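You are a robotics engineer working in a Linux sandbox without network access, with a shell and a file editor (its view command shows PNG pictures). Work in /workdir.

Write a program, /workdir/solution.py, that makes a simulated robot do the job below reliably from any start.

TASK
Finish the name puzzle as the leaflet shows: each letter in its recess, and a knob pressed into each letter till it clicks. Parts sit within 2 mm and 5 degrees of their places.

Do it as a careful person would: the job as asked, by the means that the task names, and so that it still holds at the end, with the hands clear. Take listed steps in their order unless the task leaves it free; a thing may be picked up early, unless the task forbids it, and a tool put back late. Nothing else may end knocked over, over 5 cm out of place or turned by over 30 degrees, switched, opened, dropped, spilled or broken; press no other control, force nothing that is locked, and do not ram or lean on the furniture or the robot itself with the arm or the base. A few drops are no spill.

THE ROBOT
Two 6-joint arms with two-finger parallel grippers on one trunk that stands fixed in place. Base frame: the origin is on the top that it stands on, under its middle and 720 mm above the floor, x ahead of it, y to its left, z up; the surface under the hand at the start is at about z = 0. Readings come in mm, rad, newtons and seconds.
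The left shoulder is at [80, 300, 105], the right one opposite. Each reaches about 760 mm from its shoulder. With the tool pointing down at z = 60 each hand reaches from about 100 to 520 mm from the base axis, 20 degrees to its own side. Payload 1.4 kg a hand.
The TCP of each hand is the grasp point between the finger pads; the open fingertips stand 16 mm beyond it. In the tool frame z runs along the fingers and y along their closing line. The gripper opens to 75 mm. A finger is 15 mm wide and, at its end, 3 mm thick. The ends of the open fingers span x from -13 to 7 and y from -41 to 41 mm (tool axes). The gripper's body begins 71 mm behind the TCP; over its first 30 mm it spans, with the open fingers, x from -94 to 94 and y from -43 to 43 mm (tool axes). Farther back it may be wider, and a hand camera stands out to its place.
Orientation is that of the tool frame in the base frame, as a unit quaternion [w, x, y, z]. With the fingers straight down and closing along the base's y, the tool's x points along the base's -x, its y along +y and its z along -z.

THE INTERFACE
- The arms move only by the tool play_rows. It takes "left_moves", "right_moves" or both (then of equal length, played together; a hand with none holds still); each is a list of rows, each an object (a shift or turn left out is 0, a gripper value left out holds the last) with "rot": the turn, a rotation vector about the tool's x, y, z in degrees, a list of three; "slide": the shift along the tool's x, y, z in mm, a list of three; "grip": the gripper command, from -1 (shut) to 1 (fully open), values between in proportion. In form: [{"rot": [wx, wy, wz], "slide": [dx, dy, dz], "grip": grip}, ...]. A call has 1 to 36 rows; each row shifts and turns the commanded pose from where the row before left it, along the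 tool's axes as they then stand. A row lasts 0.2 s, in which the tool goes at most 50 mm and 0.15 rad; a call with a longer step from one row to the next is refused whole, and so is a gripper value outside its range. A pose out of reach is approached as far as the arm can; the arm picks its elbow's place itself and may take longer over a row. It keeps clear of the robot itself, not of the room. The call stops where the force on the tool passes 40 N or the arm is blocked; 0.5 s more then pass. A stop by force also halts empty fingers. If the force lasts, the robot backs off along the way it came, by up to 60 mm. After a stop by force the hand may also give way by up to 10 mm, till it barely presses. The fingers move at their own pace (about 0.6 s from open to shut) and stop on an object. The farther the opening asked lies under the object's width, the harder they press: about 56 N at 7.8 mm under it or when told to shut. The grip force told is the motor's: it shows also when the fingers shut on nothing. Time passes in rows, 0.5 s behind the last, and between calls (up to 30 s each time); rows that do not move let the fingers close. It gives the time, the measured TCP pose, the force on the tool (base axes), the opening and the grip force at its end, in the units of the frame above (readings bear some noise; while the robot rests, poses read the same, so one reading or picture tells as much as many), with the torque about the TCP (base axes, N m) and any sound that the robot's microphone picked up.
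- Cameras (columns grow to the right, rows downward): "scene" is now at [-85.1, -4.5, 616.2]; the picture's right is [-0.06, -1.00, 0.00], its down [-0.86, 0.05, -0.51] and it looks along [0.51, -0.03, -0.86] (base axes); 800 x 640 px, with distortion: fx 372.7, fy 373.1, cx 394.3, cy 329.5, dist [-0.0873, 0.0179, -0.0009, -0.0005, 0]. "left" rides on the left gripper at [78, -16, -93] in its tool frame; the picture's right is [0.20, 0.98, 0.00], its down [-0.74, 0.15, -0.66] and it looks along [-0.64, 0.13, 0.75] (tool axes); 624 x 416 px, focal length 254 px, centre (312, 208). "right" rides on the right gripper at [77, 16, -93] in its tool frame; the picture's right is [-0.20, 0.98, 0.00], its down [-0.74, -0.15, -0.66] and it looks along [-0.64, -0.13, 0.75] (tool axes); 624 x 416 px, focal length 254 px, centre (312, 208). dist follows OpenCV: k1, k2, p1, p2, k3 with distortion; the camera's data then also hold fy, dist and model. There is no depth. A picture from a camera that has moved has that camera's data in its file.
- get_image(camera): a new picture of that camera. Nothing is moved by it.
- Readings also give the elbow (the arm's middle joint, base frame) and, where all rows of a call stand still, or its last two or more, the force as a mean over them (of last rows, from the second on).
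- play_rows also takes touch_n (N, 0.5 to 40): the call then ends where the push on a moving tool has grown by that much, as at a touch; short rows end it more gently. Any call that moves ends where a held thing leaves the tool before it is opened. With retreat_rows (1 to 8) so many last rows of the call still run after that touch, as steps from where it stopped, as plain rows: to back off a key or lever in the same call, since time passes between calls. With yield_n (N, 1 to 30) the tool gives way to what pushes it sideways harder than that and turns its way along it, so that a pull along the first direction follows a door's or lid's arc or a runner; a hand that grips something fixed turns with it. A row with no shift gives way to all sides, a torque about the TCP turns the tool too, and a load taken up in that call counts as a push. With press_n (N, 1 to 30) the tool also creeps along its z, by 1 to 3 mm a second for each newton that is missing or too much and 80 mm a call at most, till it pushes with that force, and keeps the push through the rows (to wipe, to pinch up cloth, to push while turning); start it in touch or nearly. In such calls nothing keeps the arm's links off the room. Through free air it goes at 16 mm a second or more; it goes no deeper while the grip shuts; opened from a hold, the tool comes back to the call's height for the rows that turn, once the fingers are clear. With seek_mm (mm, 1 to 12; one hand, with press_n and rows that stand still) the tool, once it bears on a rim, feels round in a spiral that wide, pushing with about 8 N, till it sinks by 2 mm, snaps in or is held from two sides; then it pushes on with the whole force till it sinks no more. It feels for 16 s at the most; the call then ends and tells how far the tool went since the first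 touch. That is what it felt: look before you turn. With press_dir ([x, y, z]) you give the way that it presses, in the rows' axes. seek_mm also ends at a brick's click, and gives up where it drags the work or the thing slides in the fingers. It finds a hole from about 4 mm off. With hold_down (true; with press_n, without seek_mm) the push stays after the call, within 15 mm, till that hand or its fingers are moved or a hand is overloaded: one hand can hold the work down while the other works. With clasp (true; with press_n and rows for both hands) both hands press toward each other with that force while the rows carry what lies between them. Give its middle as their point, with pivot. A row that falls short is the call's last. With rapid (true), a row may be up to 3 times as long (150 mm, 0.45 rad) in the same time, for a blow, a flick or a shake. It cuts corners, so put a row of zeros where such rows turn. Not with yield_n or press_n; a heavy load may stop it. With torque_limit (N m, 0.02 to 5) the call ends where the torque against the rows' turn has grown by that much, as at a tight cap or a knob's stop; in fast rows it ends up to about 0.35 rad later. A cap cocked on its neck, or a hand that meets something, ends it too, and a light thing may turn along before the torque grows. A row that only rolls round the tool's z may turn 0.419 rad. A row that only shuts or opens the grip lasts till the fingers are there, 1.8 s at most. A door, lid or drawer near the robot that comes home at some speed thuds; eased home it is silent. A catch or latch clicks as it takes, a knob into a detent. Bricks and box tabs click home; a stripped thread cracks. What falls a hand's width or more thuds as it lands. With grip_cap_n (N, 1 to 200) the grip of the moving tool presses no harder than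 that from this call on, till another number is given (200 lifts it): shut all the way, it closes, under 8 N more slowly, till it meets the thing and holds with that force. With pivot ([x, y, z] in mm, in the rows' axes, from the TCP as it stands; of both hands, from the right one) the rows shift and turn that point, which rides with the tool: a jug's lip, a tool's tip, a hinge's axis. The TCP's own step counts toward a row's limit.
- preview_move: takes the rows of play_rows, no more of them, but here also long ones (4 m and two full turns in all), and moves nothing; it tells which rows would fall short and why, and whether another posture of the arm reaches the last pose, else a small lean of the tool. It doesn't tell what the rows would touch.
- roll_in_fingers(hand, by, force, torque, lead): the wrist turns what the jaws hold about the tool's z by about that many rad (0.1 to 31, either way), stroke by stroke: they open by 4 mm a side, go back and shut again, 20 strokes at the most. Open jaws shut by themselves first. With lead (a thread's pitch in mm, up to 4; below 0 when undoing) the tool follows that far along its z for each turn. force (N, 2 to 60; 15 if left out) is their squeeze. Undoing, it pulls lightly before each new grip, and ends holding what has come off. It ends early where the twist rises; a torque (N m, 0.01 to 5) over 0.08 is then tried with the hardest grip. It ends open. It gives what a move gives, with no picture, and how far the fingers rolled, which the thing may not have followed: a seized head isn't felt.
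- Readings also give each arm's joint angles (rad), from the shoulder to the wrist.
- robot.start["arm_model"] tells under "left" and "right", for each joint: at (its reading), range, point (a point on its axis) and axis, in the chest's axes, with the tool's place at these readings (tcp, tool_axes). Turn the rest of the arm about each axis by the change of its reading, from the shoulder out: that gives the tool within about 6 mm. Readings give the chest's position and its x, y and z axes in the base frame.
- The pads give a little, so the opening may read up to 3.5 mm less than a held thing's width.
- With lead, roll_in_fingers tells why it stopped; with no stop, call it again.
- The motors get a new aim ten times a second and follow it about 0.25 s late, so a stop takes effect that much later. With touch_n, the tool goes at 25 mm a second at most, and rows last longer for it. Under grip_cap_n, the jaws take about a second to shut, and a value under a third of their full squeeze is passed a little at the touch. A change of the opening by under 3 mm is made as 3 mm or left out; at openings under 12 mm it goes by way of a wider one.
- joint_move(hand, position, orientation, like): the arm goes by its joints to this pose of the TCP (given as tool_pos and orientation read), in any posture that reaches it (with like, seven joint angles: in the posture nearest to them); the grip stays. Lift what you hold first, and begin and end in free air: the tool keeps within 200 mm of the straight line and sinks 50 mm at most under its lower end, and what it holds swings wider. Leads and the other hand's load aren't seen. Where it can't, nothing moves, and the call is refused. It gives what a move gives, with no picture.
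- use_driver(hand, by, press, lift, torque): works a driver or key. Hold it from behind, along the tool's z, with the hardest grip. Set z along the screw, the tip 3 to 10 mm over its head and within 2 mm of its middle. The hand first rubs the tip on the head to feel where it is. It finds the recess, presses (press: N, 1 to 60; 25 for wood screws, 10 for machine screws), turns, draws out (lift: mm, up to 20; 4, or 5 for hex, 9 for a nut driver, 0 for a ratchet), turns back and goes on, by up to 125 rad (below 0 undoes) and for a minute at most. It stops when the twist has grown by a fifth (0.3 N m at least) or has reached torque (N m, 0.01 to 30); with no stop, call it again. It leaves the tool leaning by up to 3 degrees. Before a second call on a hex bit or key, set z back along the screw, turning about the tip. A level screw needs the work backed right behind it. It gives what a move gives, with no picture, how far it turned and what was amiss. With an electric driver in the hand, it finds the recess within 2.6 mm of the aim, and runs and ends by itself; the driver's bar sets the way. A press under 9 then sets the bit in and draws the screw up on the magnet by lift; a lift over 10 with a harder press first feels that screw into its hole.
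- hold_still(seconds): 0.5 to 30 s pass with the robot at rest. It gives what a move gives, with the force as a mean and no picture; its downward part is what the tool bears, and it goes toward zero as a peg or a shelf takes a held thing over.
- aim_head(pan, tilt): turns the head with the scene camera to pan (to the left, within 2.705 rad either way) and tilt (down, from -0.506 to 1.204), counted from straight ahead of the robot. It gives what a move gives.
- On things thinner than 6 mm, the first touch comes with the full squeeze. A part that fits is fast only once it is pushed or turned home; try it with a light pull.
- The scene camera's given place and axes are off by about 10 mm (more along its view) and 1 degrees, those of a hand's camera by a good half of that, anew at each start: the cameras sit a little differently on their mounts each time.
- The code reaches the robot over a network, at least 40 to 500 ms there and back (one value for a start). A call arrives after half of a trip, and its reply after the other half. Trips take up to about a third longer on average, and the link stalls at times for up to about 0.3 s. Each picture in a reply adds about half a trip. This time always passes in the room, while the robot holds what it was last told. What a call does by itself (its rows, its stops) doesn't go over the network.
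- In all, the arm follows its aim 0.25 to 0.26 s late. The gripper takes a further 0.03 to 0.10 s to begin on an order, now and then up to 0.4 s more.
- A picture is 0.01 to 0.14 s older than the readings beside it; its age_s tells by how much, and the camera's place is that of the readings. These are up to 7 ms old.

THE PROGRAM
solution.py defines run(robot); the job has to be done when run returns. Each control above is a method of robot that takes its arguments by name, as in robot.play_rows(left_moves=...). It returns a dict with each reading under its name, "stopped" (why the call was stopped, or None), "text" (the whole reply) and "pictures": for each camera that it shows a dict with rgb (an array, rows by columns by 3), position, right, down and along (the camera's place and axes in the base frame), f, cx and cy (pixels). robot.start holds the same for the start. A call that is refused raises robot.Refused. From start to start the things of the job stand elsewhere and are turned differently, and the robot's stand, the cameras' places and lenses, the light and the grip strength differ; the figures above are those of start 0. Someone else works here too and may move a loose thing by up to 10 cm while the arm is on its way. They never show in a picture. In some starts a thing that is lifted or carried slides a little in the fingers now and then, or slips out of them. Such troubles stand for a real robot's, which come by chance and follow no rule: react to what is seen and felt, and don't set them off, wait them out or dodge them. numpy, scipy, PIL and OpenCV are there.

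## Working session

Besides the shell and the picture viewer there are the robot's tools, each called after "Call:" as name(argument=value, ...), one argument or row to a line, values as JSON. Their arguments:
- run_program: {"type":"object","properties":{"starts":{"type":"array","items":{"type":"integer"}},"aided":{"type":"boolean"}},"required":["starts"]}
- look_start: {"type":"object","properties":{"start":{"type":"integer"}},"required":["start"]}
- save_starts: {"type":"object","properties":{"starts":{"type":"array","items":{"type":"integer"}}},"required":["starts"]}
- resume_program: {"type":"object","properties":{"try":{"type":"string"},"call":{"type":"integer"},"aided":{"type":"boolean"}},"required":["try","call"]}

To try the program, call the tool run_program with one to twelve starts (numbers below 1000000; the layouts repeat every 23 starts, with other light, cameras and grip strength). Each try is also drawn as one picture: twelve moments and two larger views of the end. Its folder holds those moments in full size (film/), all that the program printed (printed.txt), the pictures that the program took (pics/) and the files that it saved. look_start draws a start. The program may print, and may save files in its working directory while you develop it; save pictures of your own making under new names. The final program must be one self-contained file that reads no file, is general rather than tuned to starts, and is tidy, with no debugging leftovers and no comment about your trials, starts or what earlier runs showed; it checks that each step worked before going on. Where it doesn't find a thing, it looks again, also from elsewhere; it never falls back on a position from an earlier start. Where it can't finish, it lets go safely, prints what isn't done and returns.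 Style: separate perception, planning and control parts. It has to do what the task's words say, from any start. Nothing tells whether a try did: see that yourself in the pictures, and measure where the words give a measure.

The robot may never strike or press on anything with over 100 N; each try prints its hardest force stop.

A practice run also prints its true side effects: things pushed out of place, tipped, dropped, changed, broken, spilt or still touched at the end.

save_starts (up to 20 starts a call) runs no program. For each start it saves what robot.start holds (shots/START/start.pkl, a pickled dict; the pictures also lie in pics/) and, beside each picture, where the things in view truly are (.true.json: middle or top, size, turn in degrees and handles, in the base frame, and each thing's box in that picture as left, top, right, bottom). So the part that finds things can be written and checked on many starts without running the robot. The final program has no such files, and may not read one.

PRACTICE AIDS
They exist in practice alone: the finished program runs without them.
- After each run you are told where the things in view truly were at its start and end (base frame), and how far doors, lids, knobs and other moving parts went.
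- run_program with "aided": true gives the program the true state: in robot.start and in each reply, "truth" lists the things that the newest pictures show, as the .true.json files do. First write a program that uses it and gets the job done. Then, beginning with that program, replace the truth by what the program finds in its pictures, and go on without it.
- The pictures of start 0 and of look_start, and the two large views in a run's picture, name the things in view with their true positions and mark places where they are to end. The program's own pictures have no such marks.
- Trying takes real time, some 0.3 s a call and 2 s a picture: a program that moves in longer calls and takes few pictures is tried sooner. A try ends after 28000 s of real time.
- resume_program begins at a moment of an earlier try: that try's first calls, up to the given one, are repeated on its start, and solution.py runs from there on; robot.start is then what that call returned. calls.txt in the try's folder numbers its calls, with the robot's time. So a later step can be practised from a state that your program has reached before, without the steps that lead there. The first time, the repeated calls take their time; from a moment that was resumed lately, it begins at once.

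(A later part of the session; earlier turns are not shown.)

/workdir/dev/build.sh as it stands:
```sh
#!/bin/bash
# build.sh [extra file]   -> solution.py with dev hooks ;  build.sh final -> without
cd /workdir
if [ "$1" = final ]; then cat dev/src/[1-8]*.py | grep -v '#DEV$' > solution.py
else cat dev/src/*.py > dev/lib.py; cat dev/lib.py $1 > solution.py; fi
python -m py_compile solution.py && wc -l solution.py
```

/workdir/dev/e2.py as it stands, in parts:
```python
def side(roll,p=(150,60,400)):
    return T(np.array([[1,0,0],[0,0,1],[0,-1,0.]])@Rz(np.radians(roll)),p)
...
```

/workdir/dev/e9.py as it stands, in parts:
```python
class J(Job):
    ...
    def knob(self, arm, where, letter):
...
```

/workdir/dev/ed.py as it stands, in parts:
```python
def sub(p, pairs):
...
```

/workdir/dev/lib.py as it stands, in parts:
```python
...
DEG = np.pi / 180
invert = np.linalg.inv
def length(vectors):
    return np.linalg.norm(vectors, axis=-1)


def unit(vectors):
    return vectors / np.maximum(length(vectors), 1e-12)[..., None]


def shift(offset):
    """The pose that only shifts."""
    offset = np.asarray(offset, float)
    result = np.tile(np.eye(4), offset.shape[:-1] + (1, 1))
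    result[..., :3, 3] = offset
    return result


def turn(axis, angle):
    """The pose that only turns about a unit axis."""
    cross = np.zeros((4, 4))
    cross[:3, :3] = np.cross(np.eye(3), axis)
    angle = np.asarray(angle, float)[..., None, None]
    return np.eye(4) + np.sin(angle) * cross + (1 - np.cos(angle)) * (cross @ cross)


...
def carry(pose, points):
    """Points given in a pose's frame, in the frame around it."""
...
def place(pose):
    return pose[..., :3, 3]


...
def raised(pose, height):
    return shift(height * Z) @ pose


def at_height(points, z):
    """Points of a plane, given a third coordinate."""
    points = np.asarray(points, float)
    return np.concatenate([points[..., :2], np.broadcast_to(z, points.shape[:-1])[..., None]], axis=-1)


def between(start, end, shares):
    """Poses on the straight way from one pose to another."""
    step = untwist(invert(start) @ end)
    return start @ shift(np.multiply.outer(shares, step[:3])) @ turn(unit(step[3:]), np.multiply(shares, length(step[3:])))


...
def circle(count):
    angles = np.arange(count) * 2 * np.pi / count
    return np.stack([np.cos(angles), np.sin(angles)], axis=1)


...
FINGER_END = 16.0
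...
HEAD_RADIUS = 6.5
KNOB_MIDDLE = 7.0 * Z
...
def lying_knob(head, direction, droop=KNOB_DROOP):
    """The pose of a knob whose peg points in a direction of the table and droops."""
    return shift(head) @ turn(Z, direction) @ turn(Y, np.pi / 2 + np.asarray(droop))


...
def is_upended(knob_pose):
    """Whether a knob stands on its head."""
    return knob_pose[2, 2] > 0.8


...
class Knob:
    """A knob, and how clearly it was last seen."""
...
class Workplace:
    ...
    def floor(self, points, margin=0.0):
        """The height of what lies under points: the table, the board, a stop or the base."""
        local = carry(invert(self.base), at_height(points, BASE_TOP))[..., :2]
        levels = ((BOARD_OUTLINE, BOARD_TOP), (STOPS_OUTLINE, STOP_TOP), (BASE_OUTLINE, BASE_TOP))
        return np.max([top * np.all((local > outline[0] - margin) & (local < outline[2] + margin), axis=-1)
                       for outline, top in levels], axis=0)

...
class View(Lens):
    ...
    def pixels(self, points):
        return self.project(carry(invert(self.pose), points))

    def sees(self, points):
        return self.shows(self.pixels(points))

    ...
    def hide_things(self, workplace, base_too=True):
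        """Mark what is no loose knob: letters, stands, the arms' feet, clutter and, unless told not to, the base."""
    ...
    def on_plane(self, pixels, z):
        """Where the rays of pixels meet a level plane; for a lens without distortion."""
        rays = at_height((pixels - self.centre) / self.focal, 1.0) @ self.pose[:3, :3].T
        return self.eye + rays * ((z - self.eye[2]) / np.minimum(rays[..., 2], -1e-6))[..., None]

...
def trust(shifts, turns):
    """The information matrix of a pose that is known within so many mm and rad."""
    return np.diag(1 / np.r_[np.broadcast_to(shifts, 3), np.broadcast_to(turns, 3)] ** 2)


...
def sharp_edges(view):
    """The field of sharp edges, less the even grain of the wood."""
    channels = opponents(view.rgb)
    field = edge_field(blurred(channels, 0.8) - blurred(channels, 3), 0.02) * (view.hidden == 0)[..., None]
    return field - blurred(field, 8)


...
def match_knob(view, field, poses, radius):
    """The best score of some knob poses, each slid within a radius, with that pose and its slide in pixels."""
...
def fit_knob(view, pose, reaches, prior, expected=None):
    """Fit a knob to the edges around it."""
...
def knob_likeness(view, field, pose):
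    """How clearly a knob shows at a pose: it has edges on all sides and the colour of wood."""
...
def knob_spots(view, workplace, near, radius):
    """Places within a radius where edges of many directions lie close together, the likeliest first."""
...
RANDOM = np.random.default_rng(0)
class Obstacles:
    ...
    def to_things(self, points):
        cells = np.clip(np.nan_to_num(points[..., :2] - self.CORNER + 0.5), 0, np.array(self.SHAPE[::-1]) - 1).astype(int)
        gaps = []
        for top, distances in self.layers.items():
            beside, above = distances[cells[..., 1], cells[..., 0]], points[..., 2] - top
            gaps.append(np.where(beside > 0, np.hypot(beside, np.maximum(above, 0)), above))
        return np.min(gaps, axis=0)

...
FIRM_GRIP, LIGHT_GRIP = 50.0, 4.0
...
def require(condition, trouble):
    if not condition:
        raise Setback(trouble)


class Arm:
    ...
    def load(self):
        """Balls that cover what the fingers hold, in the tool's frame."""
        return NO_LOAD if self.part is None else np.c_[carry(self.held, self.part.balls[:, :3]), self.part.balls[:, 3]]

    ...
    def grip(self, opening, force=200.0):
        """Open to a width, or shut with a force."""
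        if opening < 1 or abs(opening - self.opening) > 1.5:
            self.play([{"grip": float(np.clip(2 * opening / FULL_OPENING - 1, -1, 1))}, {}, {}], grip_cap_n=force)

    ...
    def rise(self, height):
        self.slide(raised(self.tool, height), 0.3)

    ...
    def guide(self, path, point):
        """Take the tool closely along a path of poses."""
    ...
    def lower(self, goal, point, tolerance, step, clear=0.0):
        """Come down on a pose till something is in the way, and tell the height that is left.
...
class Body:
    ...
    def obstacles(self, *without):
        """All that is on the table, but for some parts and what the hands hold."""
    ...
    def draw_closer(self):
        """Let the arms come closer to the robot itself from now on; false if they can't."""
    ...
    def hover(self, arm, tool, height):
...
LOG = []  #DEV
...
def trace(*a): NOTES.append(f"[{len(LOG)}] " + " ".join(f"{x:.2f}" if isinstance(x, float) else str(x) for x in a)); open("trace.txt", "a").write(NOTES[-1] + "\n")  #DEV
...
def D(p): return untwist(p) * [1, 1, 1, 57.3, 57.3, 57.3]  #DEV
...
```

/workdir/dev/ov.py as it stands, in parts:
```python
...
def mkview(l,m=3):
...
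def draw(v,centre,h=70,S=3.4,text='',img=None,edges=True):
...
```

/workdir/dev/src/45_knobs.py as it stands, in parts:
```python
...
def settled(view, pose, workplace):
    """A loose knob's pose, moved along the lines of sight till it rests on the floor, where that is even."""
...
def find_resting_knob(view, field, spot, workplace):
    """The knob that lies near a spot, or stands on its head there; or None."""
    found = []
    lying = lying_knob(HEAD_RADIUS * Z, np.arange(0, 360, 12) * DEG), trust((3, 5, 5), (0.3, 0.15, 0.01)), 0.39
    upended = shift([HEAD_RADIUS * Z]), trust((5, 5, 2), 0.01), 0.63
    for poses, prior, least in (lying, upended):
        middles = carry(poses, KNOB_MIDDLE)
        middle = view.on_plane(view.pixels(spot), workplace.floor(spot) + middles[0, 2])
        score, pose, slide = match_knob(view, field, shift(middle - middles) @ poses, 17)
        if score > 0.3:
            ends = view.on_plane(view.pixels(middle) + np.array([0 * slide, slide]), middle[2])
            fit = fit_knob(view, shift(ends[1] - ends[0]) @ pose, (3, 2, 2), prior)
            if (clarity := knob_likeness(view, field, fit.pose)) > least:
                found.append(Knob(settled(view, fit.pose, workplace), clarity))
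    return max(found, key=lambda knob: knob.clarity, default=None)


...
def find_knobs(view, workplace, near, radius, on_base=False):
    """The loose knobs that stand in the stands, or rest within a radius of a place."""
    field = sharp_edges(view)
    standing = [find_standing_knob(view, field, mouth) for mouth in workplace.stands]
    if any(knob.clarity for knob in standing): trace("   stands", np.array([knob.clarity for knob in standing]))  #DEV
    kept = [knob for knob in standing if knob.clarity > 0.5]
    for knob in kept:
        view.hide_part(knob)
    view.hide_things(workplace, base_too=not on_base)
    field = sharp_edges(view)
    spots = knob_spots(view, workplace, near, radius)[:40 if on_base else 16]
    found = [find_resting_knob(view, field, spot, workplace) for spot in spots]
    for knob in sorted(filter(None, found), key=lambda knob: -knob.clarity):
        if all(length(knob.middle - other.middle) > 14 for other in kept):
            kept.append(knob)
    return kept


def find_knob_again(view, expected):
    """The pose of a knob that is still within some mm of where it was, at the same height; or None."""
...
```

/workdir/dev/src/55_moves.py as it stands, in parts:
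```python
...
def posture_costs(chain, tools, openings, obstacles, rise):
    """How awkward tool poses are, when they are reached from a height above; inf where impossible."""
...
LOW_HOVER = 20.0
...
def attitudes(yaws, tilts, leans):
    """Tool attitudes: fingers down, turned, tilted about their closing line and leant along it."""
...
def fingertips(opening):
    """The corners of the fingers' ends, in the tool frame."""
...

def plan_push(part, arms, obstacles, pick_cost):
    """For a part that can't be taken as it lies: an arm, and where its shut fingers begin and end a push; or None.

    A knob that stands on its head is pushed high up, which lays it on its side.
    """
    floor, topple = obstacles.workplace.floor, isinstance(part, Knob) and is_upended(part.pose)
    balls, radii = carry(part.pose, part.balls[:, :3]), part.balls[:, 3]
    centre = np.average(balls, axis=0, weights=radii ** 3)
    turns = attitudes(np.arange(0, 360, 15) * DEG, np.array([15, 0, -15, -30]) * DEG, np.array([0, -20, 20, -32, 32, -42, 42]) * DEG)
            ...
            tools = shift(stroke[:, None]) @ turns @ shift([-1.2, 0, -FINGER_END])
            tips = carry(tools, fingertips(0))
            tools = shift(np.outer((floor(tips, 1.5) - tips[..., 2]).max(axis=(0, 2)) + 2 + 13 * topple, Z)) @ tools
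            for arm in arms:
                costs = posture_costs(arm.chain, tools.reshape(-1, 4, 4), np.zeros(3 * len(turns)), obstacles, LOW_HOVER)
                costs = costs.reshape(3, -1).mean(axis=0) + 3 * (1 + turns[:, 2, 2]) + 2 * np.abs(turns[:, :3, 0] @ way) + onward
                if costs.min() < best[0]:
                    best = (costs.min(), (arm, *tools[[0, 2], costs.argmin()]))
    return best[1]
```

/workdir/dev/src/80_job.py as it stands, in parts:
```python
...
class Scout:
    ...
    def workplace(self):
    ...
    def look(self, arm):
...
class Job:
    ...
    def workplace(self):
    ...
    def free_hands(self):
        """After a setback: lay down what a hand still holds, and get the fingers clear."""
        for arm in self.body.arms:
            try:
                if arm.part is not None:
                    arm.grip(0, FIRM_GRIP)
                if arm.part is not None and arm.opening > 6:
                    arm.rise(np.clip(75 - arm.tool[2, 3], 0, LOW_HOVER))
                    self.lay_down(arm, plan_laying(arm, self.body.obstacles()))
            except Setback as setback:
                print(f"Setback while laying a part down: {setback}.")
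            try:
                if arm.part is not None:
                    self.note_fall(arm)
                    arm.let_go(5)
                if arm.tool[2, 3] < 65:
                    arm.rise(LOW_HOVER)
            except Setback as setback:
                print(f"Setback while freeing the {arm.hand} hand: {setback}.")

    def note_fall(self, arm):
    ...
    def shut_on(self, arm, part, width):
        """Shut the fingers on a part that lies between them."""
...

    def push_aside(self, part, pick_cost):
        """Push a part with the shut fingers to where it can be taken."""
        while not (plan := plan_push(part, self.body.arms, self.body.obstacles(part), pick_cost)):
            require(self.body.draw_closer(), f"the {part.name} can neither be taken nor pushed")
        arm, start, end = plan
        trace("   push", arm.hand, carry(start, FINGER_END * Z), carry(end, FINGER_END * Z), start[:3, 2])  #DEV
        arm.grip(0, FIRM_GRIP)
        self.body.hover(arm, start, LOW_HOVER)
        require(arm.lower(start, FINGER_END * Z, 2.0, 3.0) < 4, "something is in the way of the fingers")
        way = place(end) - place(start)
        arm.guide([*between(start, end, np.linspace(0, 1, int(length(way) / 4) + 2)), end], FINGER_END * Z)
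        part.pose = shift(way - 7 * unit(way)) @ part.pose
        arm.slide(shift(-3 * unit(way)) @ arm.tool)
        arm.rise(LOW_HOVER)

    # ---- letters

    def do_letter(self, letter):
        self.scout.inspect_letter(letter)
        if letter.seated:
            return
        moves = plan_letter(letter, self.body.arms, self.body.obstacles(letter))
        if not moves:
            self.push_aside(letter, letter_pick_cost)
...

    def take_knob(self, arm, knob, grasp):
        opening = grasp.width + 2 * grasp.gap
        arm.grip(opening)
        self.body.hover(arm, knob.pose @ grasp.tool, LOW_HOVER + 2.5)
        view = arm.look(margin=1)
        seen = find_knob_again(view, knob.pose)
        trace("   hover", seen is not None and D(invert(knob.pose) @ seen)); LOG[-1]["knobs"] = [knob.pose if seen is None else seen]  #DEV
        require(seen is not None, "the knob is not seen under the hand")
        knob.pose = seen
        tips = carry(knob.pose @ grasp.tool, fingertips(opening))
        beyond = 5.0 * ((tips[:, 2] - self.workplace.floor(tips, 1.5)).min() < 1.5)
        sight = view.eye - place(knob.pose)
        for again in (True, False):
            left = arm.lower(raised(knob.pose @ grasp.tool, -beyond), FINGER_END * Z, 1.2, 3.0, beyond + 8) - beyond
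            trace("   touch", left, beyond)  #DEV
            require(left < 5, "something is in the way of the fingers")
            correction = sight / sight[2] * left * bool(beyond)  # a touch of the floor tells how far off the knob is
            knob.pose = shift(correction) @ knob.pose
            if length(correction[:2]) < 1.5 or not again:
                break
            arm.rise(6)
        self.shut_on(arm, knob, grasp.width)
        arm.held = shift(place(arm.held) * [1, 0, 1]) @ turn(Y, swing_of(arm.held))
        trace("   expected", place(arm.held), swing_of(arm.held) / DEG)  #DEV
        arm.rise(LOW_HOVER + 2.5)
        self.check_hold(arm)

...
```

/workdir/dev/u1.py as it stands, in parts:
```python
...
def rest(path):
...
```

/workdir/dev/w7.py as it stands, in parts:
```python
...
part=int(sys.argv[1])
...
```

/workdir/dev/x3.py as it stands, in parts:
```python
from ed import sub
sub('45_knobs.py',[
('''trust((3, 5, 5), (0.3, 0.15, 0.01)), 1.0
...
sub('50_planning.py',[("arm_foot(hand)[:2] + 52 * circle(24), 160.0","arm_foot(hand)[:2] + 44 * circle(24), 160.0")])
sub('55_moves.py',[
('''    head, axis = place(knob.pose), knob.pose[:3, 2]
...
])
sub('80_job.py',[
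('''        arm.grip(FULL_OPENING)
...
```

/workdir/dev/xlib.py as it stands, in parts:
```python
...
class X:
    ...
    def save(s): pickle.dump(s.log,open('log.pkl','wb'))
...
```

View /workdir/dev/m1.png

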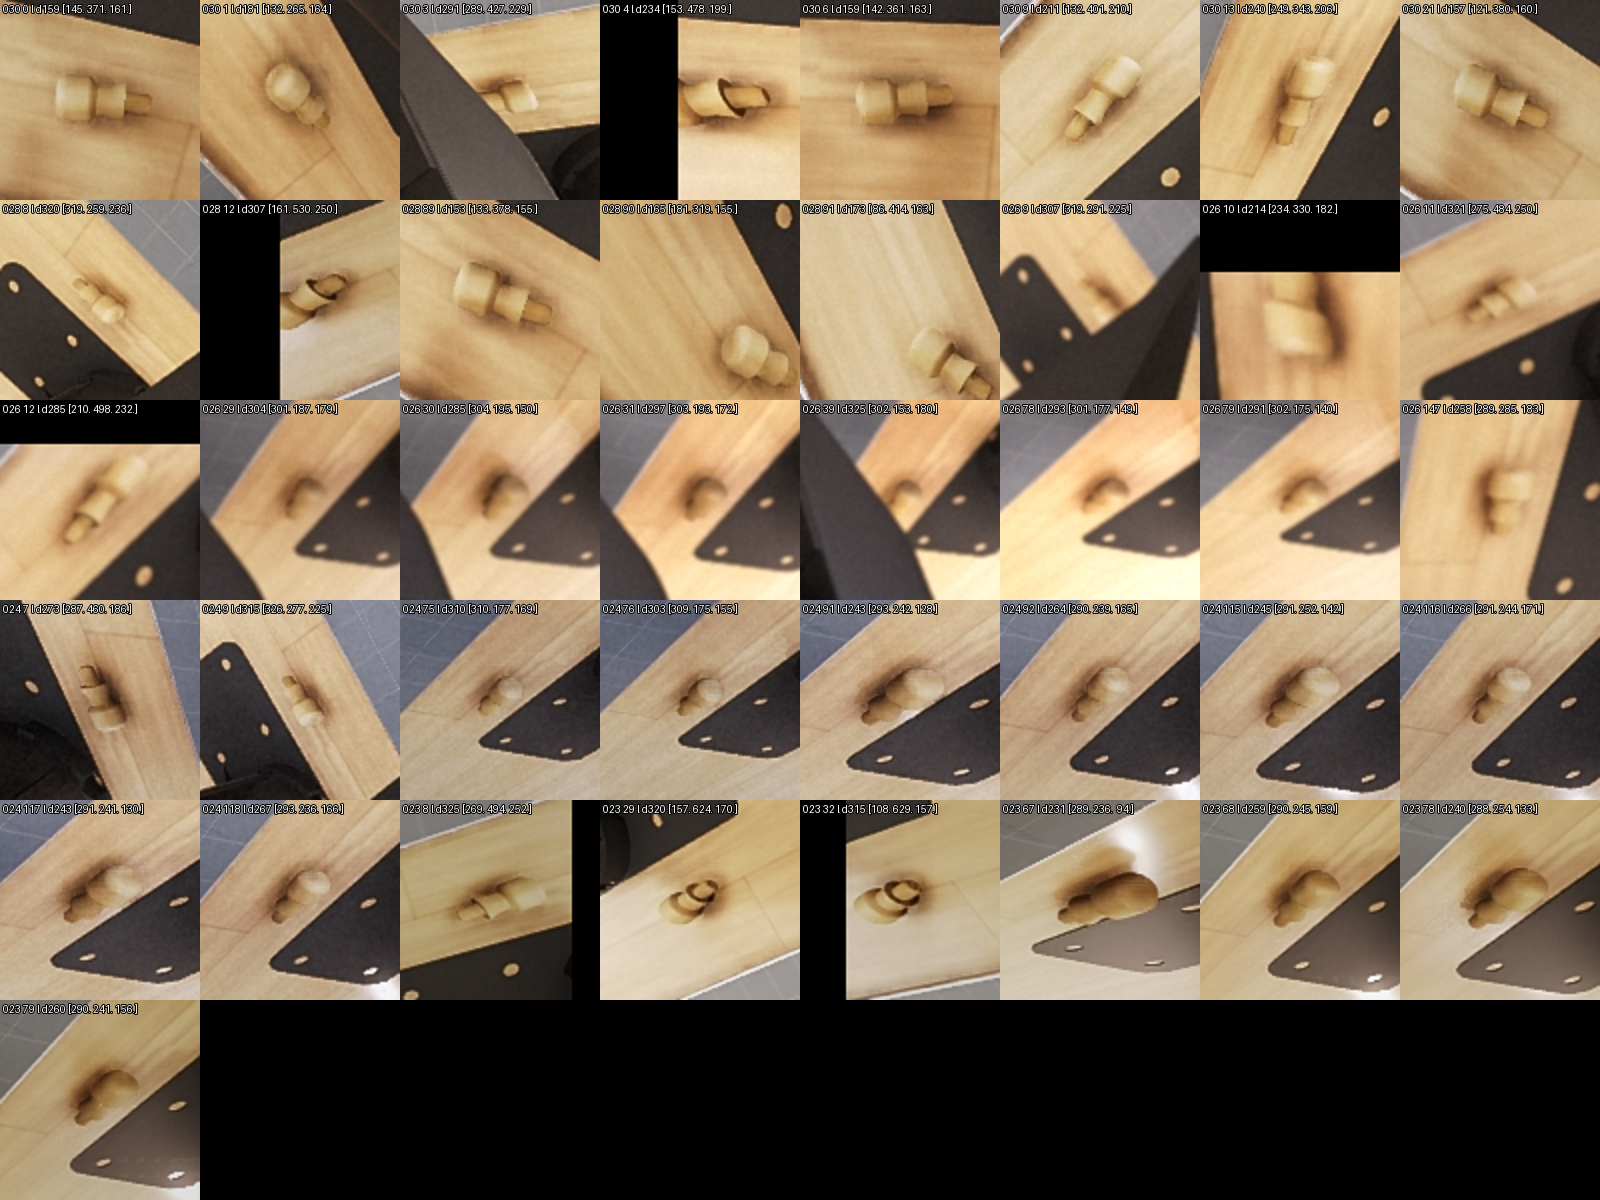

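```bash
cd /workdir/dev; cat > y4.py <<'E'
from u1 import *
import sys
ims=[]
for r,ck,p,rng_ in (('030_start75','028_start75/ck1111',(118,350.5,5.6),(0,1,6,9,13,21)),('028_start75','028_start75/ck1111',(118,350.5,5.6),(8,89)),
                    ('026_start52','026_start52/ck1044',(114.3,352,5.6),(11,12,147)),('024_start29','024_start29/ck1173',(113,351,5.6),(7,9)),('023_start6','023_start6/ck1004',(110.8,353.5,5.6),(8,))):
    L=load(r)['views']; p=np.array(p); W=rest('/workdir/runs/'+ck+'.pkl').workplace
    W.clutter=getattr(W,'clutter',[])
    for i in rng_:
        v=mkview(L[i]); v.hide_things(W); field=sharp_edges(v)
        spots=knob_spots(v,W,p,150); d=length(spots[:,:2]-p[:2]); k=d.argmin()
        out=f"{r} {i} spot rank {k} of {len(spots)} d {d[k]:.0f}"
        for spot in (spots[k],at_height(p,10)):
          lying = lying_knob(HEAD_RADIUS * Z, np.arange(0, 360, 12) * DEG), trust((3, 5, 5), (0.3, 0.15, 0.01)), 0.39
          upended = shift([HEAD_RADIUS * Z]), trust((5, 5, 2), 0.01), 0.63
          for poses, prior, least in (lying, upended):
            middles = carry(poses, KNOB_MIDDLE)
            middle = v.on_plane(v.pixels(spot), W.floor(spot) + middles[0, 2])
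            score, pose, slide = match_knob(v, field, shift(middle - middles) @ poses, 17)
            ends = v.on_plane(v.pixels(middle) + np.array([0 * slide, slide]), middle[2])
            fit = fit_knob(v, shift(ends[1] - ends[0]) @ pose, (3, 2, 2), prior)
            c=knob_likeness(v, field, fit.pose)
            out+=f" | {score:.2f} {c:.2f} {fit.pose[:2,2].round(1)}"
            if spot[2]==10 and len(poses)>1 and spot[0]==p[0]: ims.append(draw(v,p,h=50,S=3,text=f"{r[:3]} {i} {score:.2f} {c:.2f}"))
        print(out)
n=5; rows=(len(ims)+n-1)//n
S=Image.new('RGB',(300*n,300*rows))
for k,im in enumerate(ims): S.paste(im,(300*(k%n),300*(k//n)))
S.save('m1.png')
E
python y4.py
```

```text
030_start75 0 spot rank 0 of 13 d 27 | 0.30 0.25 [ 0.3 -0.9] | 0.30 0.53 [-0.  0.] | 0.35 0.59 [-0.2  1. ] | 0.43 0.52 [-0.  0.]
030_start75 1 spot rank 0 of 14 d 17 | 0.40 0.35 [ 0. -1.] | 0.43 0.36 [-0.  0.] | 0.50 0.57 [-0.2  1. ] | 0.50 0.36 [0. 0.]
030_start75 6 spot rank 2 of 17 d 7 | 0.42 0.57 [-0.2  1. ] | 0.52 0.66 [-0.  0.] | 0.42 0.57 [-0.2  1. ] | 0.62 0.66 [-0.  0.]
030_start75 9 spot rank 1 of 13 d 7 | 0.35 0.47 [-0.2  1. ] | 0.39 0.37 [-0.  0.] | 0.39 0.49 [-0.2  1. ] | 0.38 0.37 [-0.  0.]
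030_start75 13 spot rank 0 of 18 d 13 | 0.27 0.27 [-1.  -0.3] | 0.31 0.28 [-0. -0.] | 0.33 0.28 [-0.3 -1. ] | 0.30 0.29 [-0. -0.]
030_start75 21 spot rank 0 of 13 d 8 | 0.50 0.57 [-0.1  1. ] | 0.32 0.28 [ 0. -0.] | 0.46 0.57 [-0.1  1. ] | 0.36 0.25 [-0.  0.]
028_start75 8 spot rank 1 of 12 d 11 | 0.36 0.56 [-0.1  1. ] | 0.29 0.10 [0. 0.] | 0.46 0.56 [-0.1  1. ] | 0.26 0.10 [0. 0.]
028_start75 89 spot rank 0 of 16 d 7 | 0.45 0.62 [-0.2  1. ] | 0.47 0.40 [-0.  0.] | 0.41 0.61 [-0.2  1. ] | 0.48 0.40 [-0.  0.]
026_start52 11 spot rank 0 of 7 d 6 | 0.28 0.28 [ 0. -1.] | 0.27 0.21 [-0.  0.] | 0.34 0.19 [-0.6 -0.8] | 0.27 0.21 [-0.  0.]
026_start52 12 spot rank 0 of 6 d 14 | 0.32 0.25 [ 0.4 -0.9] | 0.23 0.11 [0. 0.] | 0.37 0.41 [-0.2  1. ] | 0.24 0.13 [-0.  0.]
026_start52 147 spot rank 1 of 16 d 13 | 0.38 0.43 [-0.2  1. ] | 0.18 0.17 [-0. -0.] | 0.36 0.42 [-0.2  1. ] | 0.19 0.19 [-0. -0.]
024_start29 7 spot rank 0 of 13 d 7 | 0.43 0.50 [-0.4  0.9] | 0.21 0.18 [ 0. -0.] | 0.48 0.47 [-0.3  0.9] | 0.26 0.02 [-0.  0.]
024_start29 9 spot rank 1 of 22 d 14 | 0.42 0.52 [-0.1  1. ] | 0.19 0.15 [-0.  0.] | 0.48 0.52 [-0.1  1. ] | 0.24 -0.05 [0. 0.]
023_start6 8 spot rank 0 of 16 d 5 | 0.41 0.56 [-0.3  0.9] | 0.25 0.11 [ 0. -0.] | 0.44 0.55 [-0.3  0.9] | 0.32 0.10 [ 0. -0.]
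```

View /workdir/dev/m1.png

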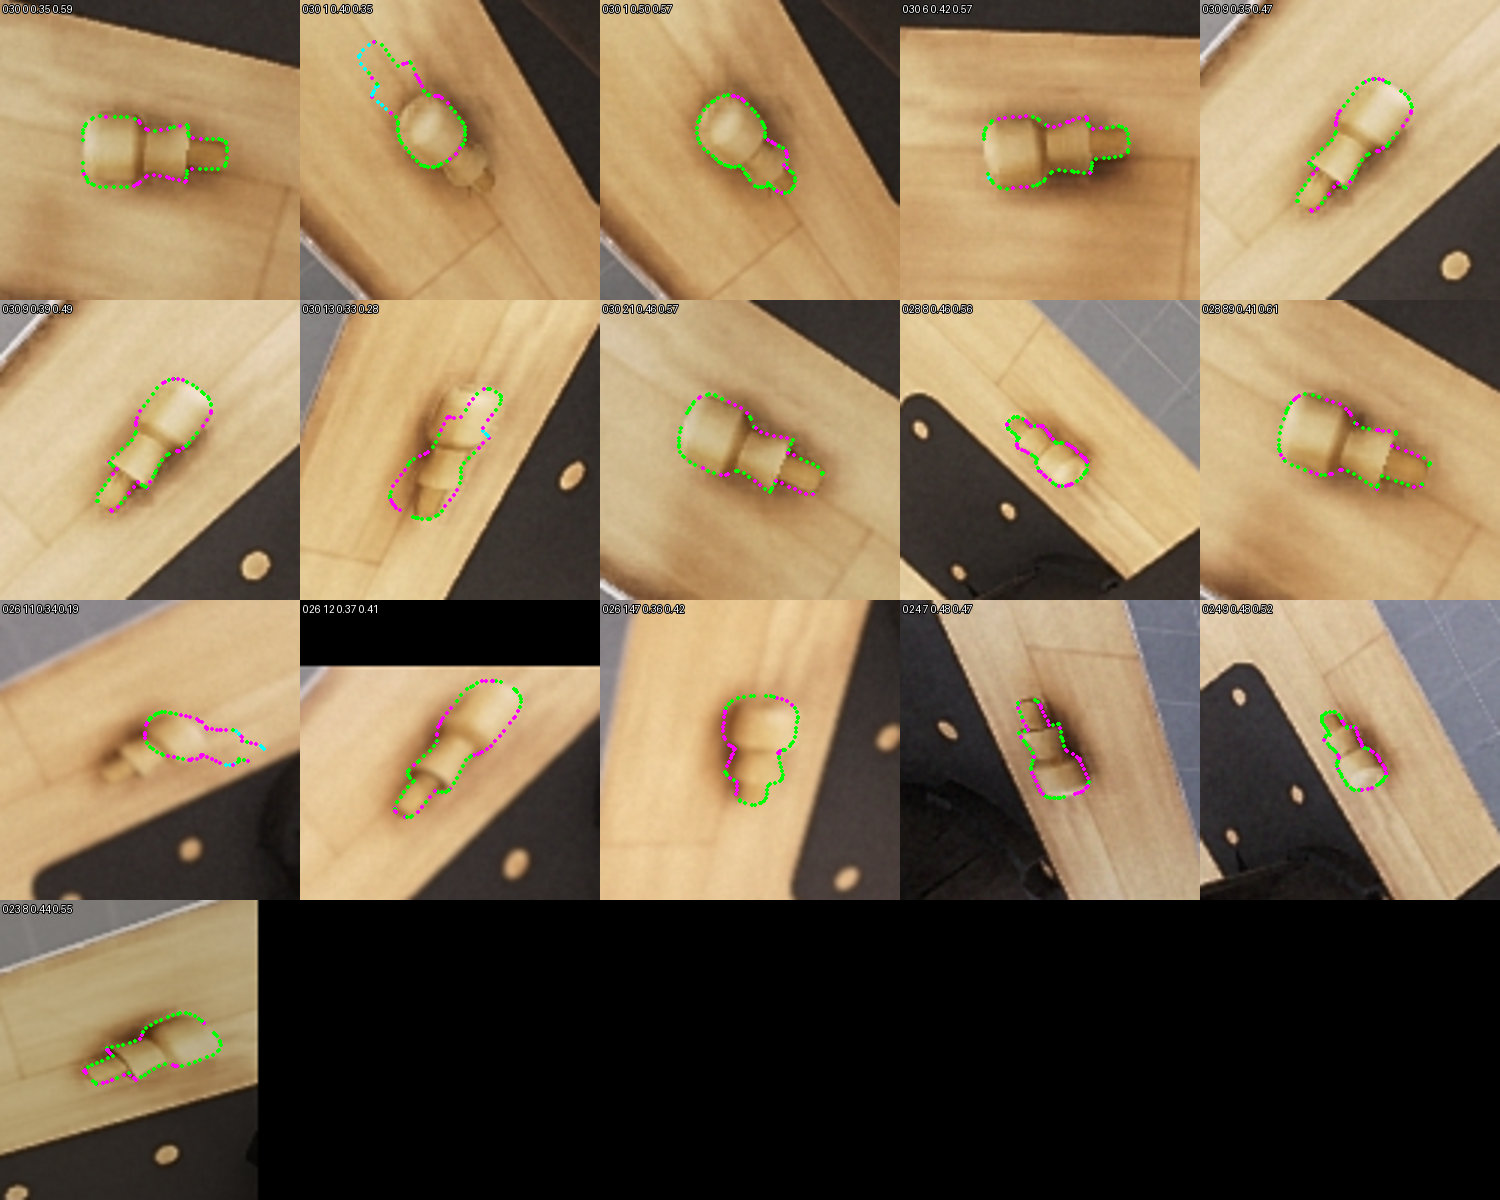

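```bash
cd /workdir/dev; cp -r src src_bak10; grep -a -c " push " ../runs/02[468]_*/trace.txt | grep -v ":0"; grep -a " push " ../runs/02[4689]_*/trace.txt | cut -c1-200; cat ed.py; cat > y5.py <<'E'
from ed import sub
sub('45_knobs.py', [
("""                found.append(Knob(settled(view, fit.pose, workplace), clarity))
    return max(found, key=lambda knob: knob.clarity, default=None)""",
"""                found.append((clarity - least, Knob(settled(view, fit.pose, workplace), clarity)))
    return max(found, key=lambda option: option[0])[1] if found else None"""),
("""    spots = knob_spots(view, workplace, near, radius)[:40 if on_base else 16]
""","""    spots = [*knob_spots(view, workplace, near, radius)[:40 if on_base else 16], *[near] * int(view.sees(near))]
"""),
])
sub('55_moves.py', [
(('def plan_push(part','    return best[1]\n'),
'''# A part that can't be taken as it lies is pushed.  For a lying knob the fingers are opened to a fork, which its head
# can't slip past.  A knob that stands on its head is pushed high up, which lays it on its side.
FORK = 9.0


def push_strokes(part, workplace, way, distance, opening, height):
    """Tool poses at the start, the first touch and the end of a push, for many attitudes; and what each attitude costs."""
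    balls, radii = carry(part.pose, part.balls[:, :3]), part.balls[:, 3]
    centre, strokes, costs = np.average(balls, axis=0, weights=radii ** 3), [], []
    for veer in np.array([0, -30, 30]) * DEG:
        facing = carry(turn(Z, veer), way)
        in_lane = np.abs((balls - centre) @ np.cross(Z, facing)) < radii + 6
        touch = centre - facing * (3 + opening / 3 + ((centre - balls) @ facing + radii)[in_lane].max())
        yaws = np.arctan2(facing[1], facing[0]) + np.array([90, 180, 270, 0])[:3 if opening else 4] * DEG
        turns = attitudes(yaws, np.array([15, 0, -15, -30]) * DEG, np.array([0, -20, 20, -32, 32, -42, 42]) * DEG)
        points = touch + np.array([-(7 - opening / 3) * facing, 2 * facing, 2 * facing + distance * way])
        tools = shift(points[:, None]) @ turns @ shift([-1.2, 0, -FINGER_END])
        tips = carry(tools, fingertips(opening))
        lifts = (workplace.floor(tips, 1.5) - tips[..., 2]).max(axis=(0, 2)) + height
        strokes.append(tools @ shift(np.outer(lifts / turns[:, 2, 2], Z)))
        costs.append(3 * (1 + turns[:, 2, 2]) + 2 * np.abs(turns[:, :3, 0] @ facing) * (not opening) + abs(veer))
    return np.hstack(strokes), np.hstack(costs)


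def plan_push(part, arms, obstacles, pick_cost):
    """The best push to a place where a part can be taken: an arm, its opening and its stroke; or None."""
    floor, topple = obstacles.workplace.floor, isinstance(part, Knob) and is_upended(part.pose)
    opening, height = (0.0, 15.0) if topple else (FORK, 0.5) if isinstance(part, Knob) else (0.0, 2.0)
    balls, radii = carry(part.pose, part.balls[:, :3]), part.balls[:, 3]
    best = (np.inf, None)
    for way in at_height(circle(12), 0):
        pose = lying_knob(place(part.pose), np.arctan2(way[1], way[0])) if topple else part.pose
        for distance in (14, 28, 50, 80):
            passing = at_height(balls, part.middle[2]) + np.multiply.outer(np.linspace(0.4, 1, 4) * distance, way)[:, None]
            if (obstacles.to_things(passing) < radii - 2).any() or floor(passing).max() > floor(balls).max():
                break
            pushed = replace(part, pose=shift(distance * way + (floor(part.middle + distance * way) - floor(part.middle)) * Z) @ pose)
            onward = min(pick_cost(arm, pushed, obstacles) for arm in arms) + distance / 25 + RANDOM.uniform(0, 0.5)
            if onward >= best[0]:
                continue
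            strokes, own = push_strokes(part, obstacles.workplace, way, distance, opening, height)
            tools = raised(strokes, max(2 - height, 0)).reshape(-1, 4, 4)
            for arm in arms:
                costs = posture_costs(arm.chain, tools, np.full(len(tools), opening), obstacles, LOW_HOVER)
                costs = costs.reshape(3, -1).mean(axis=0) + own + onward
                if costs.min() < best[0]:
                    best = (costs.min(), (arm, opening, strokes[:, costs.argmin()]))
    return best[1]
'''),
])
sub('80_job.py', [
(('    def push_aside(self','        arm.rise(LOW_HOVER)\n\n    # ---- letters\n'),
'''    def push_aside(self, part, pick_cost):
        """Push a part with the fingertips to where it can be taken."""
        while not (plan := plan_push(part, self.body.arms, self.body.obstacles(part), pick_cost)):
            require(self.body.draw_closer(), f"the {part.name} can neither be taken nor pushed")
        arm, opening, stroke = plan
        trace("   push", arm.hand, opening, arm.chain.berth, *carry(stroke, FINGER_END * Z), stroke[0, :3, 2], stroke[0, :3, 0])  #DEV
        if opening:
            before = place(part.pose)
            self.reach_for(arm, part, invert(part.pose) @ stroke[0], opening)
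            stroke = shift(place(part.pose) - before + 0.5 * Z) @ stroke
        else:
            arm.grip(0, FIRM_GRIP)
            self.body.hover(arm, stroke[0], LOW_HOVER)
            require(arm.lower(stroke[0], FINGER_END * Z, 2.0, 3.0) < 4, "something is in the way of the fingers")
        way = place(stroke[2] - stroke[1])
        onward = between(stroke[1], stroke[2], np.linspace(0, 1, int(length(way) / 3) + 2))
        arm.guide([stroke[0], *between(stroke[0], stroke[1], [0, 1 / 3, 2 / 3]), *onward, stroke[2]], FINGER_END * Z)
        part.pose = shift(way) @ part.pose
        arm.slide(shift(-3 * unit(way)) @ arm.tool)
        arm.rise(LOW_HOVER)

    # ---- letters
'''),
(('    def take_knob(self','        self.shut_on(arm, knob, grasp.width)\n'),
'''    def reach_for(self, arm, knob, tool_on_knob, opening):
        """Bring the fingers down by a knob, whose place is made sure of on the way."""
        arm.grip(opening)
        self.body.hover(arm, knob.pose @ tool_on_knob, LOW_HOVER + 2.5)
        view = arm.look(margin=1)
        seen = find_knob_again(view, knob.pose)
        trace("   hover", seen is not None and D(invert(knob.pose) @ seen)); LOG[-1]["knobs"] = [knob.pose if seen is None else seen]  #DEV
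        require(seen is not None, "the knob is not seen under the hand")
        knob.pose = seen
        tips = carry(knob.pose @ tool_on_knob, fingertips(opening))
        beyond = 5.0 * ((tips[:, 2] - self.workplace.floor(tips, 1.5)).min() < 1.5)
        sight = view.eye - place(knob.pose)
        for again in (True, False):
            left = arm.lower(raised(knob.pose @ tool_on_knob, -beyond), FINGER_END * Z, 1.2, 3.0, beyond + 8) - beyond
            trace("   touch", left, beyond)  #DEV
            require(left < 5, "something is in the way of the fingers")
            correction = sight / sight[2] * left * bool(beyond)  # a touch of the floor tells how far off the knob is
            knob.pose = shift(correction) @ knob.pose
            if length(correction[:2]) < 1.5 or not again:
                break
            arm.rise(6)

    def take_knob(self, arm, knob, grasp):
        self.reach_for(arm, knob, grasp.tool, grasp.width + 2 * grasp.gap)
        self.shut_on(arm, knob, grasp.width)
'''),
])
E
python y5.py && ./build.sh && diff -r src src_bak10 | head -150
```

```text
../runs/024_start32/trace.txt:3
../runs/024_start34/trace.txt:1
../runs/026_start48/trace.txt:3
../runs/026_start50/trace.txt:4
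../runs/028_start71/trace.txt:1
../runs/028_start75/trace.txt:1
../runs/028_start77/trace.txt:1
../runs/028_start78/trace.txt:2
../runs/028_start80/trace.txt:1
../runs/028_start83/trace.txt:1
../runs/024_start32/trace.txt:[89]    push left [144.9  346.04   8.89] [173.4  395.41   8.89] [-0.17 -0.3  -0.94]
../runs/024_start32/trace.txt:[92]    push left [133.43 388.38   8.89] [154.43 388.38   8.89] [-0.34  0.   -0.94]
../runs/024_start32/trace.txt:[93]    push left [168.7  389.79   8.  ] [147.7  389.79   8.  ] [ 0.  0. -1.]
../runs/024_start34/trace.txt:[41]    push right [ 114.14 -335.94    9.38] [ 149.14 -335.94    9.38] [-0.53  0.   -0.85]
../runs/026_start48/trace.txt:[57]    push left [ 370.43 -130.58    8.89] [ 352.24 -120.08    8.89] [ 0.3  -0.17 -0.94]
../runs/026_start48/trace.txt:[58]    push right [ 362.72 -109.05    8.89] [ 341.72 -109.05    8.89] [ 0.34 -0.   -0.94]
../runs/026_start48/trace.txt:[87]    push left [191.38  -4.53   9.86] [209.57   5.97   9.86] [ 0.13 -0.22 -0.97]
../runs/026_start50/trace.txt:[86]    push left [396.83 296.17   9.74] [339.83 296.17   9.74] [ 0.67 -0.   -0.74]
../runs/026_start50/trace.txt:[118]    push right [109.59 204.96   2.89] [109.59 183.96   2.89] [ 0.    0.34 -0.94]
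../runs/026_start50/trace.txt:[122]    push right [109.45 204.67   2.89] [109.45 183.67   2.89] [ 0.    0.34 -0.94]
../runs/026_start50/trace.txt:[125]    push right [100.06 201.73   2.89] [110.56 183.54   2.89] [-0.17  0.3  -0.94]
../runs/028_start71/trace.txt:[123]    push left [408.55 565.6    9.74] [351.55 565.6    9.74] [ 0.67 -0.   -0.74]
../runs/028_start75/trace.txt:[90]    push left [108.65 329.64   3.74] [126.15 359.95   3.74] [-0.65 -0.17 -0.74]
../runs/028_start77/trace.txt:[94]    push left [413.75 469.21   9.74] [356.75 469.21   9.74] [ 0.67 -0.   -0.74]
../runs/028_start78/trace.txt:[107]    push left [141.44 341.74   8.89] [169.94 391.1    8.89] [-0.17 -0.3  -0.94]
../runs/028_start78/trace.txt:[109]    push left [132.59 371.73   8.89] [150.78 382.23   8.89] [-0.3  -0.17 -0.94]
../runs/028_start80/trace.txt:[31]    push right [ 122.1  -331.99    9.38] [ 157.1  -331.99    9.38] [-0.53  0.   -0.85]
../runs/028_start83/trace.txt:[87]    push right [ 158.88 -214.52    8.89] [ 148.38 -232.7     8.89] [-0.17 -0.3  -0.94]
../runs/029_start80/trace.txt:[1]    push left [196.59  22.3   21.  ] [214.78  11.8   21.  ] [ 0.  0. -1.]
def sub(p, pairs):
    p='/workdir/dev/src/'+p; s=open(p).read()
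    for a,b in pairs:
        if isinstance(a,tuple):
            i=s.index(a[0]); j=s.index(a[1],i) if a[1] else len(s); s=s[:i]+b+s[j:]
        else:
            assert s.count(a)==1,(p,a,s.count(a)); s=s.replace(a,b)
    open(p,'w').write(s)
2694 solution.py
diff -r src/45_knobs.py src_bak10/45_knobs.py
142,143c142,143
<                 found.append((clarity - least, Knob(settled(view, fit.pose, workplace), clarity)))
<     return max(found, key=lambda option: option[0])[1] if found else None
---
>                 found.append(Knob(settled(view, fit.pose, workplace), clarity))
>     return max(found, key=lambda knob: knob.clarity, default=None)
167c167
<     spots = [*knob_spots(view, workplace, near, radius)[:40 if on_base else 16], *[near] * int(view.sees(near))]
---
>     spots = knob_spots(view, workplace, near, radius)[:40 if on_base else 16]
diff -r src/55_moves.py src_bak10/55_moves.py
277,300d276
< # A part that can't be taken as it lies is pushed.  For a lying knob the fingers are opened to a fork, which its head
< # can't slip past.  A knob that stands on its head is pushed high up, which lays it on its side.
< FORK = 9.0
< 
< 
< def push_strokes(part, workplace, way, distance, opening, height):
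<     """Tool poses at the start, the first touch and the end of a push, for many attitudes; and what each attitude costs."""
<     balls, radii = carry(part.pose, part.balls[:, :3]), part.balls[:, 3]
<     centre, strokes, costs = np.average(balls, axis=0, weights=radii ** 3), [], []
<     for veer in np.array([0, -30, 30]) * DEG:
<         facing = carry(turn(Z, veer), way)
<         in_lane = np.abs((balls - centre) @ np.cross(Z, facing)) < radii + 6
<         touch = centre - facing * (3 + opening / 3 + ((centre - balls) @ facing + radii)[in_lane].max())
<         yaws = np.arctan2(facing[1], facing[0]) + np.array([90, 180, 270, 0])[:3 if opening else 4] * DEG
<         turns = attitudes(yaws, np.array([15, 0, -15, -30]) * DEG, np.array([0, -20, 20, -32, 32, -42, 42]) * DEG)
<         points = touch + np.array([-(7 - opening / 3) * facing, 2 * facing, 2 * facing + distance * way])
<         tools = shift(points[:, None]) @ turns @ shift([-1.2, 0, -FINGER_END])
<         tips = carry(tools, fingertips(opening))
<         lifts = (workplace.floor(tips, 1.5) - tips[..., 2]).max(axis=(0, 2)) + height
<         strokes.append(tools @ shift(np.outer(lifts / turns[:, 2, 2], Z)))
<         costs.append(3 * (1 + turns[:, 2, 2]) + 2 * np.abs(turns[:, :3, 0] @ facing) * (not opening) + abs(veer))
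<     return np.hstack(strokes), np.hstack(costs)
< 
< 
302c278,281
<     """The best push to a place where a part can be taken: an arm, its opening and its stroke; or None."""
---
>     """For a part that can't be taken as it lies: an arm, and where its shut fingers begin and end a push; or None.
> 
>     A knob that stands on its head is pushed high up, which lays it on its side.
>     """
304d282
<     opening, height = (0.0, 15.0) if topple else (FORK, 0.5) if isinstance(part, Knob) else (0.0, 2.0)
305a284,285
>     centre = np.average(balls, axis=0, weights=radii ** 3)
>     turns = attitudes(np.arange(0, 360, 15) * DEG, np.array([15, 0, -15, -30]) * DEG, np.array([0, -20, 20, -32, 32, -42, 42]) * DEG)
307a288,289
>         in_lane = np.abs((balls - centre) @ np.cross(Z, way)) < radii + 6
>         touch = centre - way * (3 + ((centre - balls) @ way + radii)[in_lane].max())
313c295
<             pushed = replace(part, pose=shift(distance * way + (floor(part.middle + distance * way) - floor(part.middle)) * Z) @ pose)
---
>             pushed = replace(part, pose=shift(distance * way + (floor(centre + distance * way) - floor(centre)) * Z) @ pose)
317,318c299,302
<             strokes, own = push_strokes(part, obstacles.workplace, way, distance, opening, height)
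<             tools = raised(strokes, max(2 - height, 0)).reshape(-1, 4, 4)
---
>             stroke = touch + np.outer([-7, distance / 2, distance], way)
>             tools = shift(stroke[:, None]) @ turns @ shift([-1.2, 0, -FINGER_END])
>             tips = carry(tools, fingertips(0))
>             tools = shift(np.outer((floor(tips, 1.5) - tips[..., 2]).max(axis=(0, 2)) + 2 + 13 * topple, Z)) @ tools
320,321c304,305
<                 costs = posture_costs(arm.chain, tools, np.full(len(tools), opening), obstacles, LOW_HOVER)
<                 costs = costs.reshape(3, -1).mean(axis=0) + own + onward
---
>                 costs = posture_costs(arm.chain, tools.reshape(-1, 4, 4), np.zeros(3 * len(turns)), obstacles, LOW_HOVER)
>                 costs = costs.reshape(3, -1).mean(axis=0) + 3 * (1 + turns[:, 2, 2]) + 2 * np.abs(turns[:, :3, 0] @ way) + onward
323,324c307
<                     best = (costs.min(), (arm, opening, strokes[:, costs.argmin()]))
<     return best[1]
---
>                     best = (costs.min(), (arm, *tools[[0, 2], costs.argmin()]))
diff -r src/80_job.py src_bak10/80_job.py
383c383
<         """Push a part with the fingertips to where it can be taken."""
---
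>         """Push a part with the shut fingers to where it can be taken."""
386,399c386,393
<         arm, opening, stroke = plan
<         trace("   push", arm.hand, opening, arm.chain.berth, *carry(stroke, FINGER_END * Z), stroke[0, :3, 2], stroke[0, :3, 0])  #DEV
<         if opening:
<             before = place(part.pose)
<             self.reach_for(arm, part, invert(part.pose) @ stroke[0], opening)
<             stroke = shift(place(part.pose) - before + 0.5 * Z) @ stroke
<         else:
<             arm.grip(0, FIRM_GRIP)
<             self.body.hover(arm, stroke[0], LOW_HOVER)
<             require(arm.lower(stroke[0], FINGER_END * Z, 2.0, 3.0) < 4, "something is in the way of the fingers")
<         way = place(stroke[2] - stroke[1])
<         onward = between(stroke[1], stroke[2], np.linspace(0, 1, int(length(way) / 3) + 2))
<         arm.guide([stroke[0], *between(stroke[0], stroke[1], [0, 1 / 3, 2 / 3]), *onward, stroke[2]], FINGER_END * Z)
<         part.pose = shift(way) @ part.pose
---
>         arm, start, end = plan
>         trace("   push", arm.hand, carry(start, FINGER_END * Z), carry(end, FINGER_END * Z), start[:3, 2])  #DEV
>         arm.grip(0, FIRM_GRIP)
>         self.body.hover(arm, start, LOW_HOVER)
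>         require(arm.lower(start, FINGER_END * Z, 2.0, 3.0) < 4, "something is in the way of the fingers")
>         way = place(end) - place(start)
>         arm.guide([*between(start, end, np.linspace(0, 1, int(length(way) / 4) + 2)), end], FINGER_END * Z)
>         part.pose = shift(way - 7 * unit(way)) @ part.pose
404,406d397
<         arm.rise(LOW_HOVER)
< 
<     # ---- letters
482,483c473,474
<     def reach_for(self, arm, knob, tool_on_knob, opening):
<         """Bring the fingers down by a knob, whose place is made sure of on the way."""
---
>     def take_knob(self, arm, knob, grasp):
>         opening = grasp.width + 2 * grasp.gap
485c476
<         self.body.hover(arm, knob.pose @ tool_on_knob, LOW_HOVER + 2.5)
---
>         self.body.hover(arm, knob.pose @ grasp.tool, LOW_HOVER + 2.5)
491c482
<         tips = carry(knob.pose @ tool_on_knob, fingertips(opening))
---
>         tips = carry(knob.pose @ grasp.tool, fingertips(opening))
495c486
<             left = arm.lower(raised(knob.pose @ tool_on_knob, -beyond), FINGER_END * Z, 1.2, 3.0, beyond + 8) - beyond
---
>             left = arm.lower(raised(knob.pose @ grasp.tool, -beyond), FINGER_END * Z, 1.2, 3.0, beyond + 8) - beyond
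503,506d493
< 
<     def take_knob(self, arm, knob, grasp):
<         self.reach_for(arm, knob, grasp.tool, grasp.width + 2 * grasp.gap)
<         self.shut_on(arm, knob, grasp.width)
```

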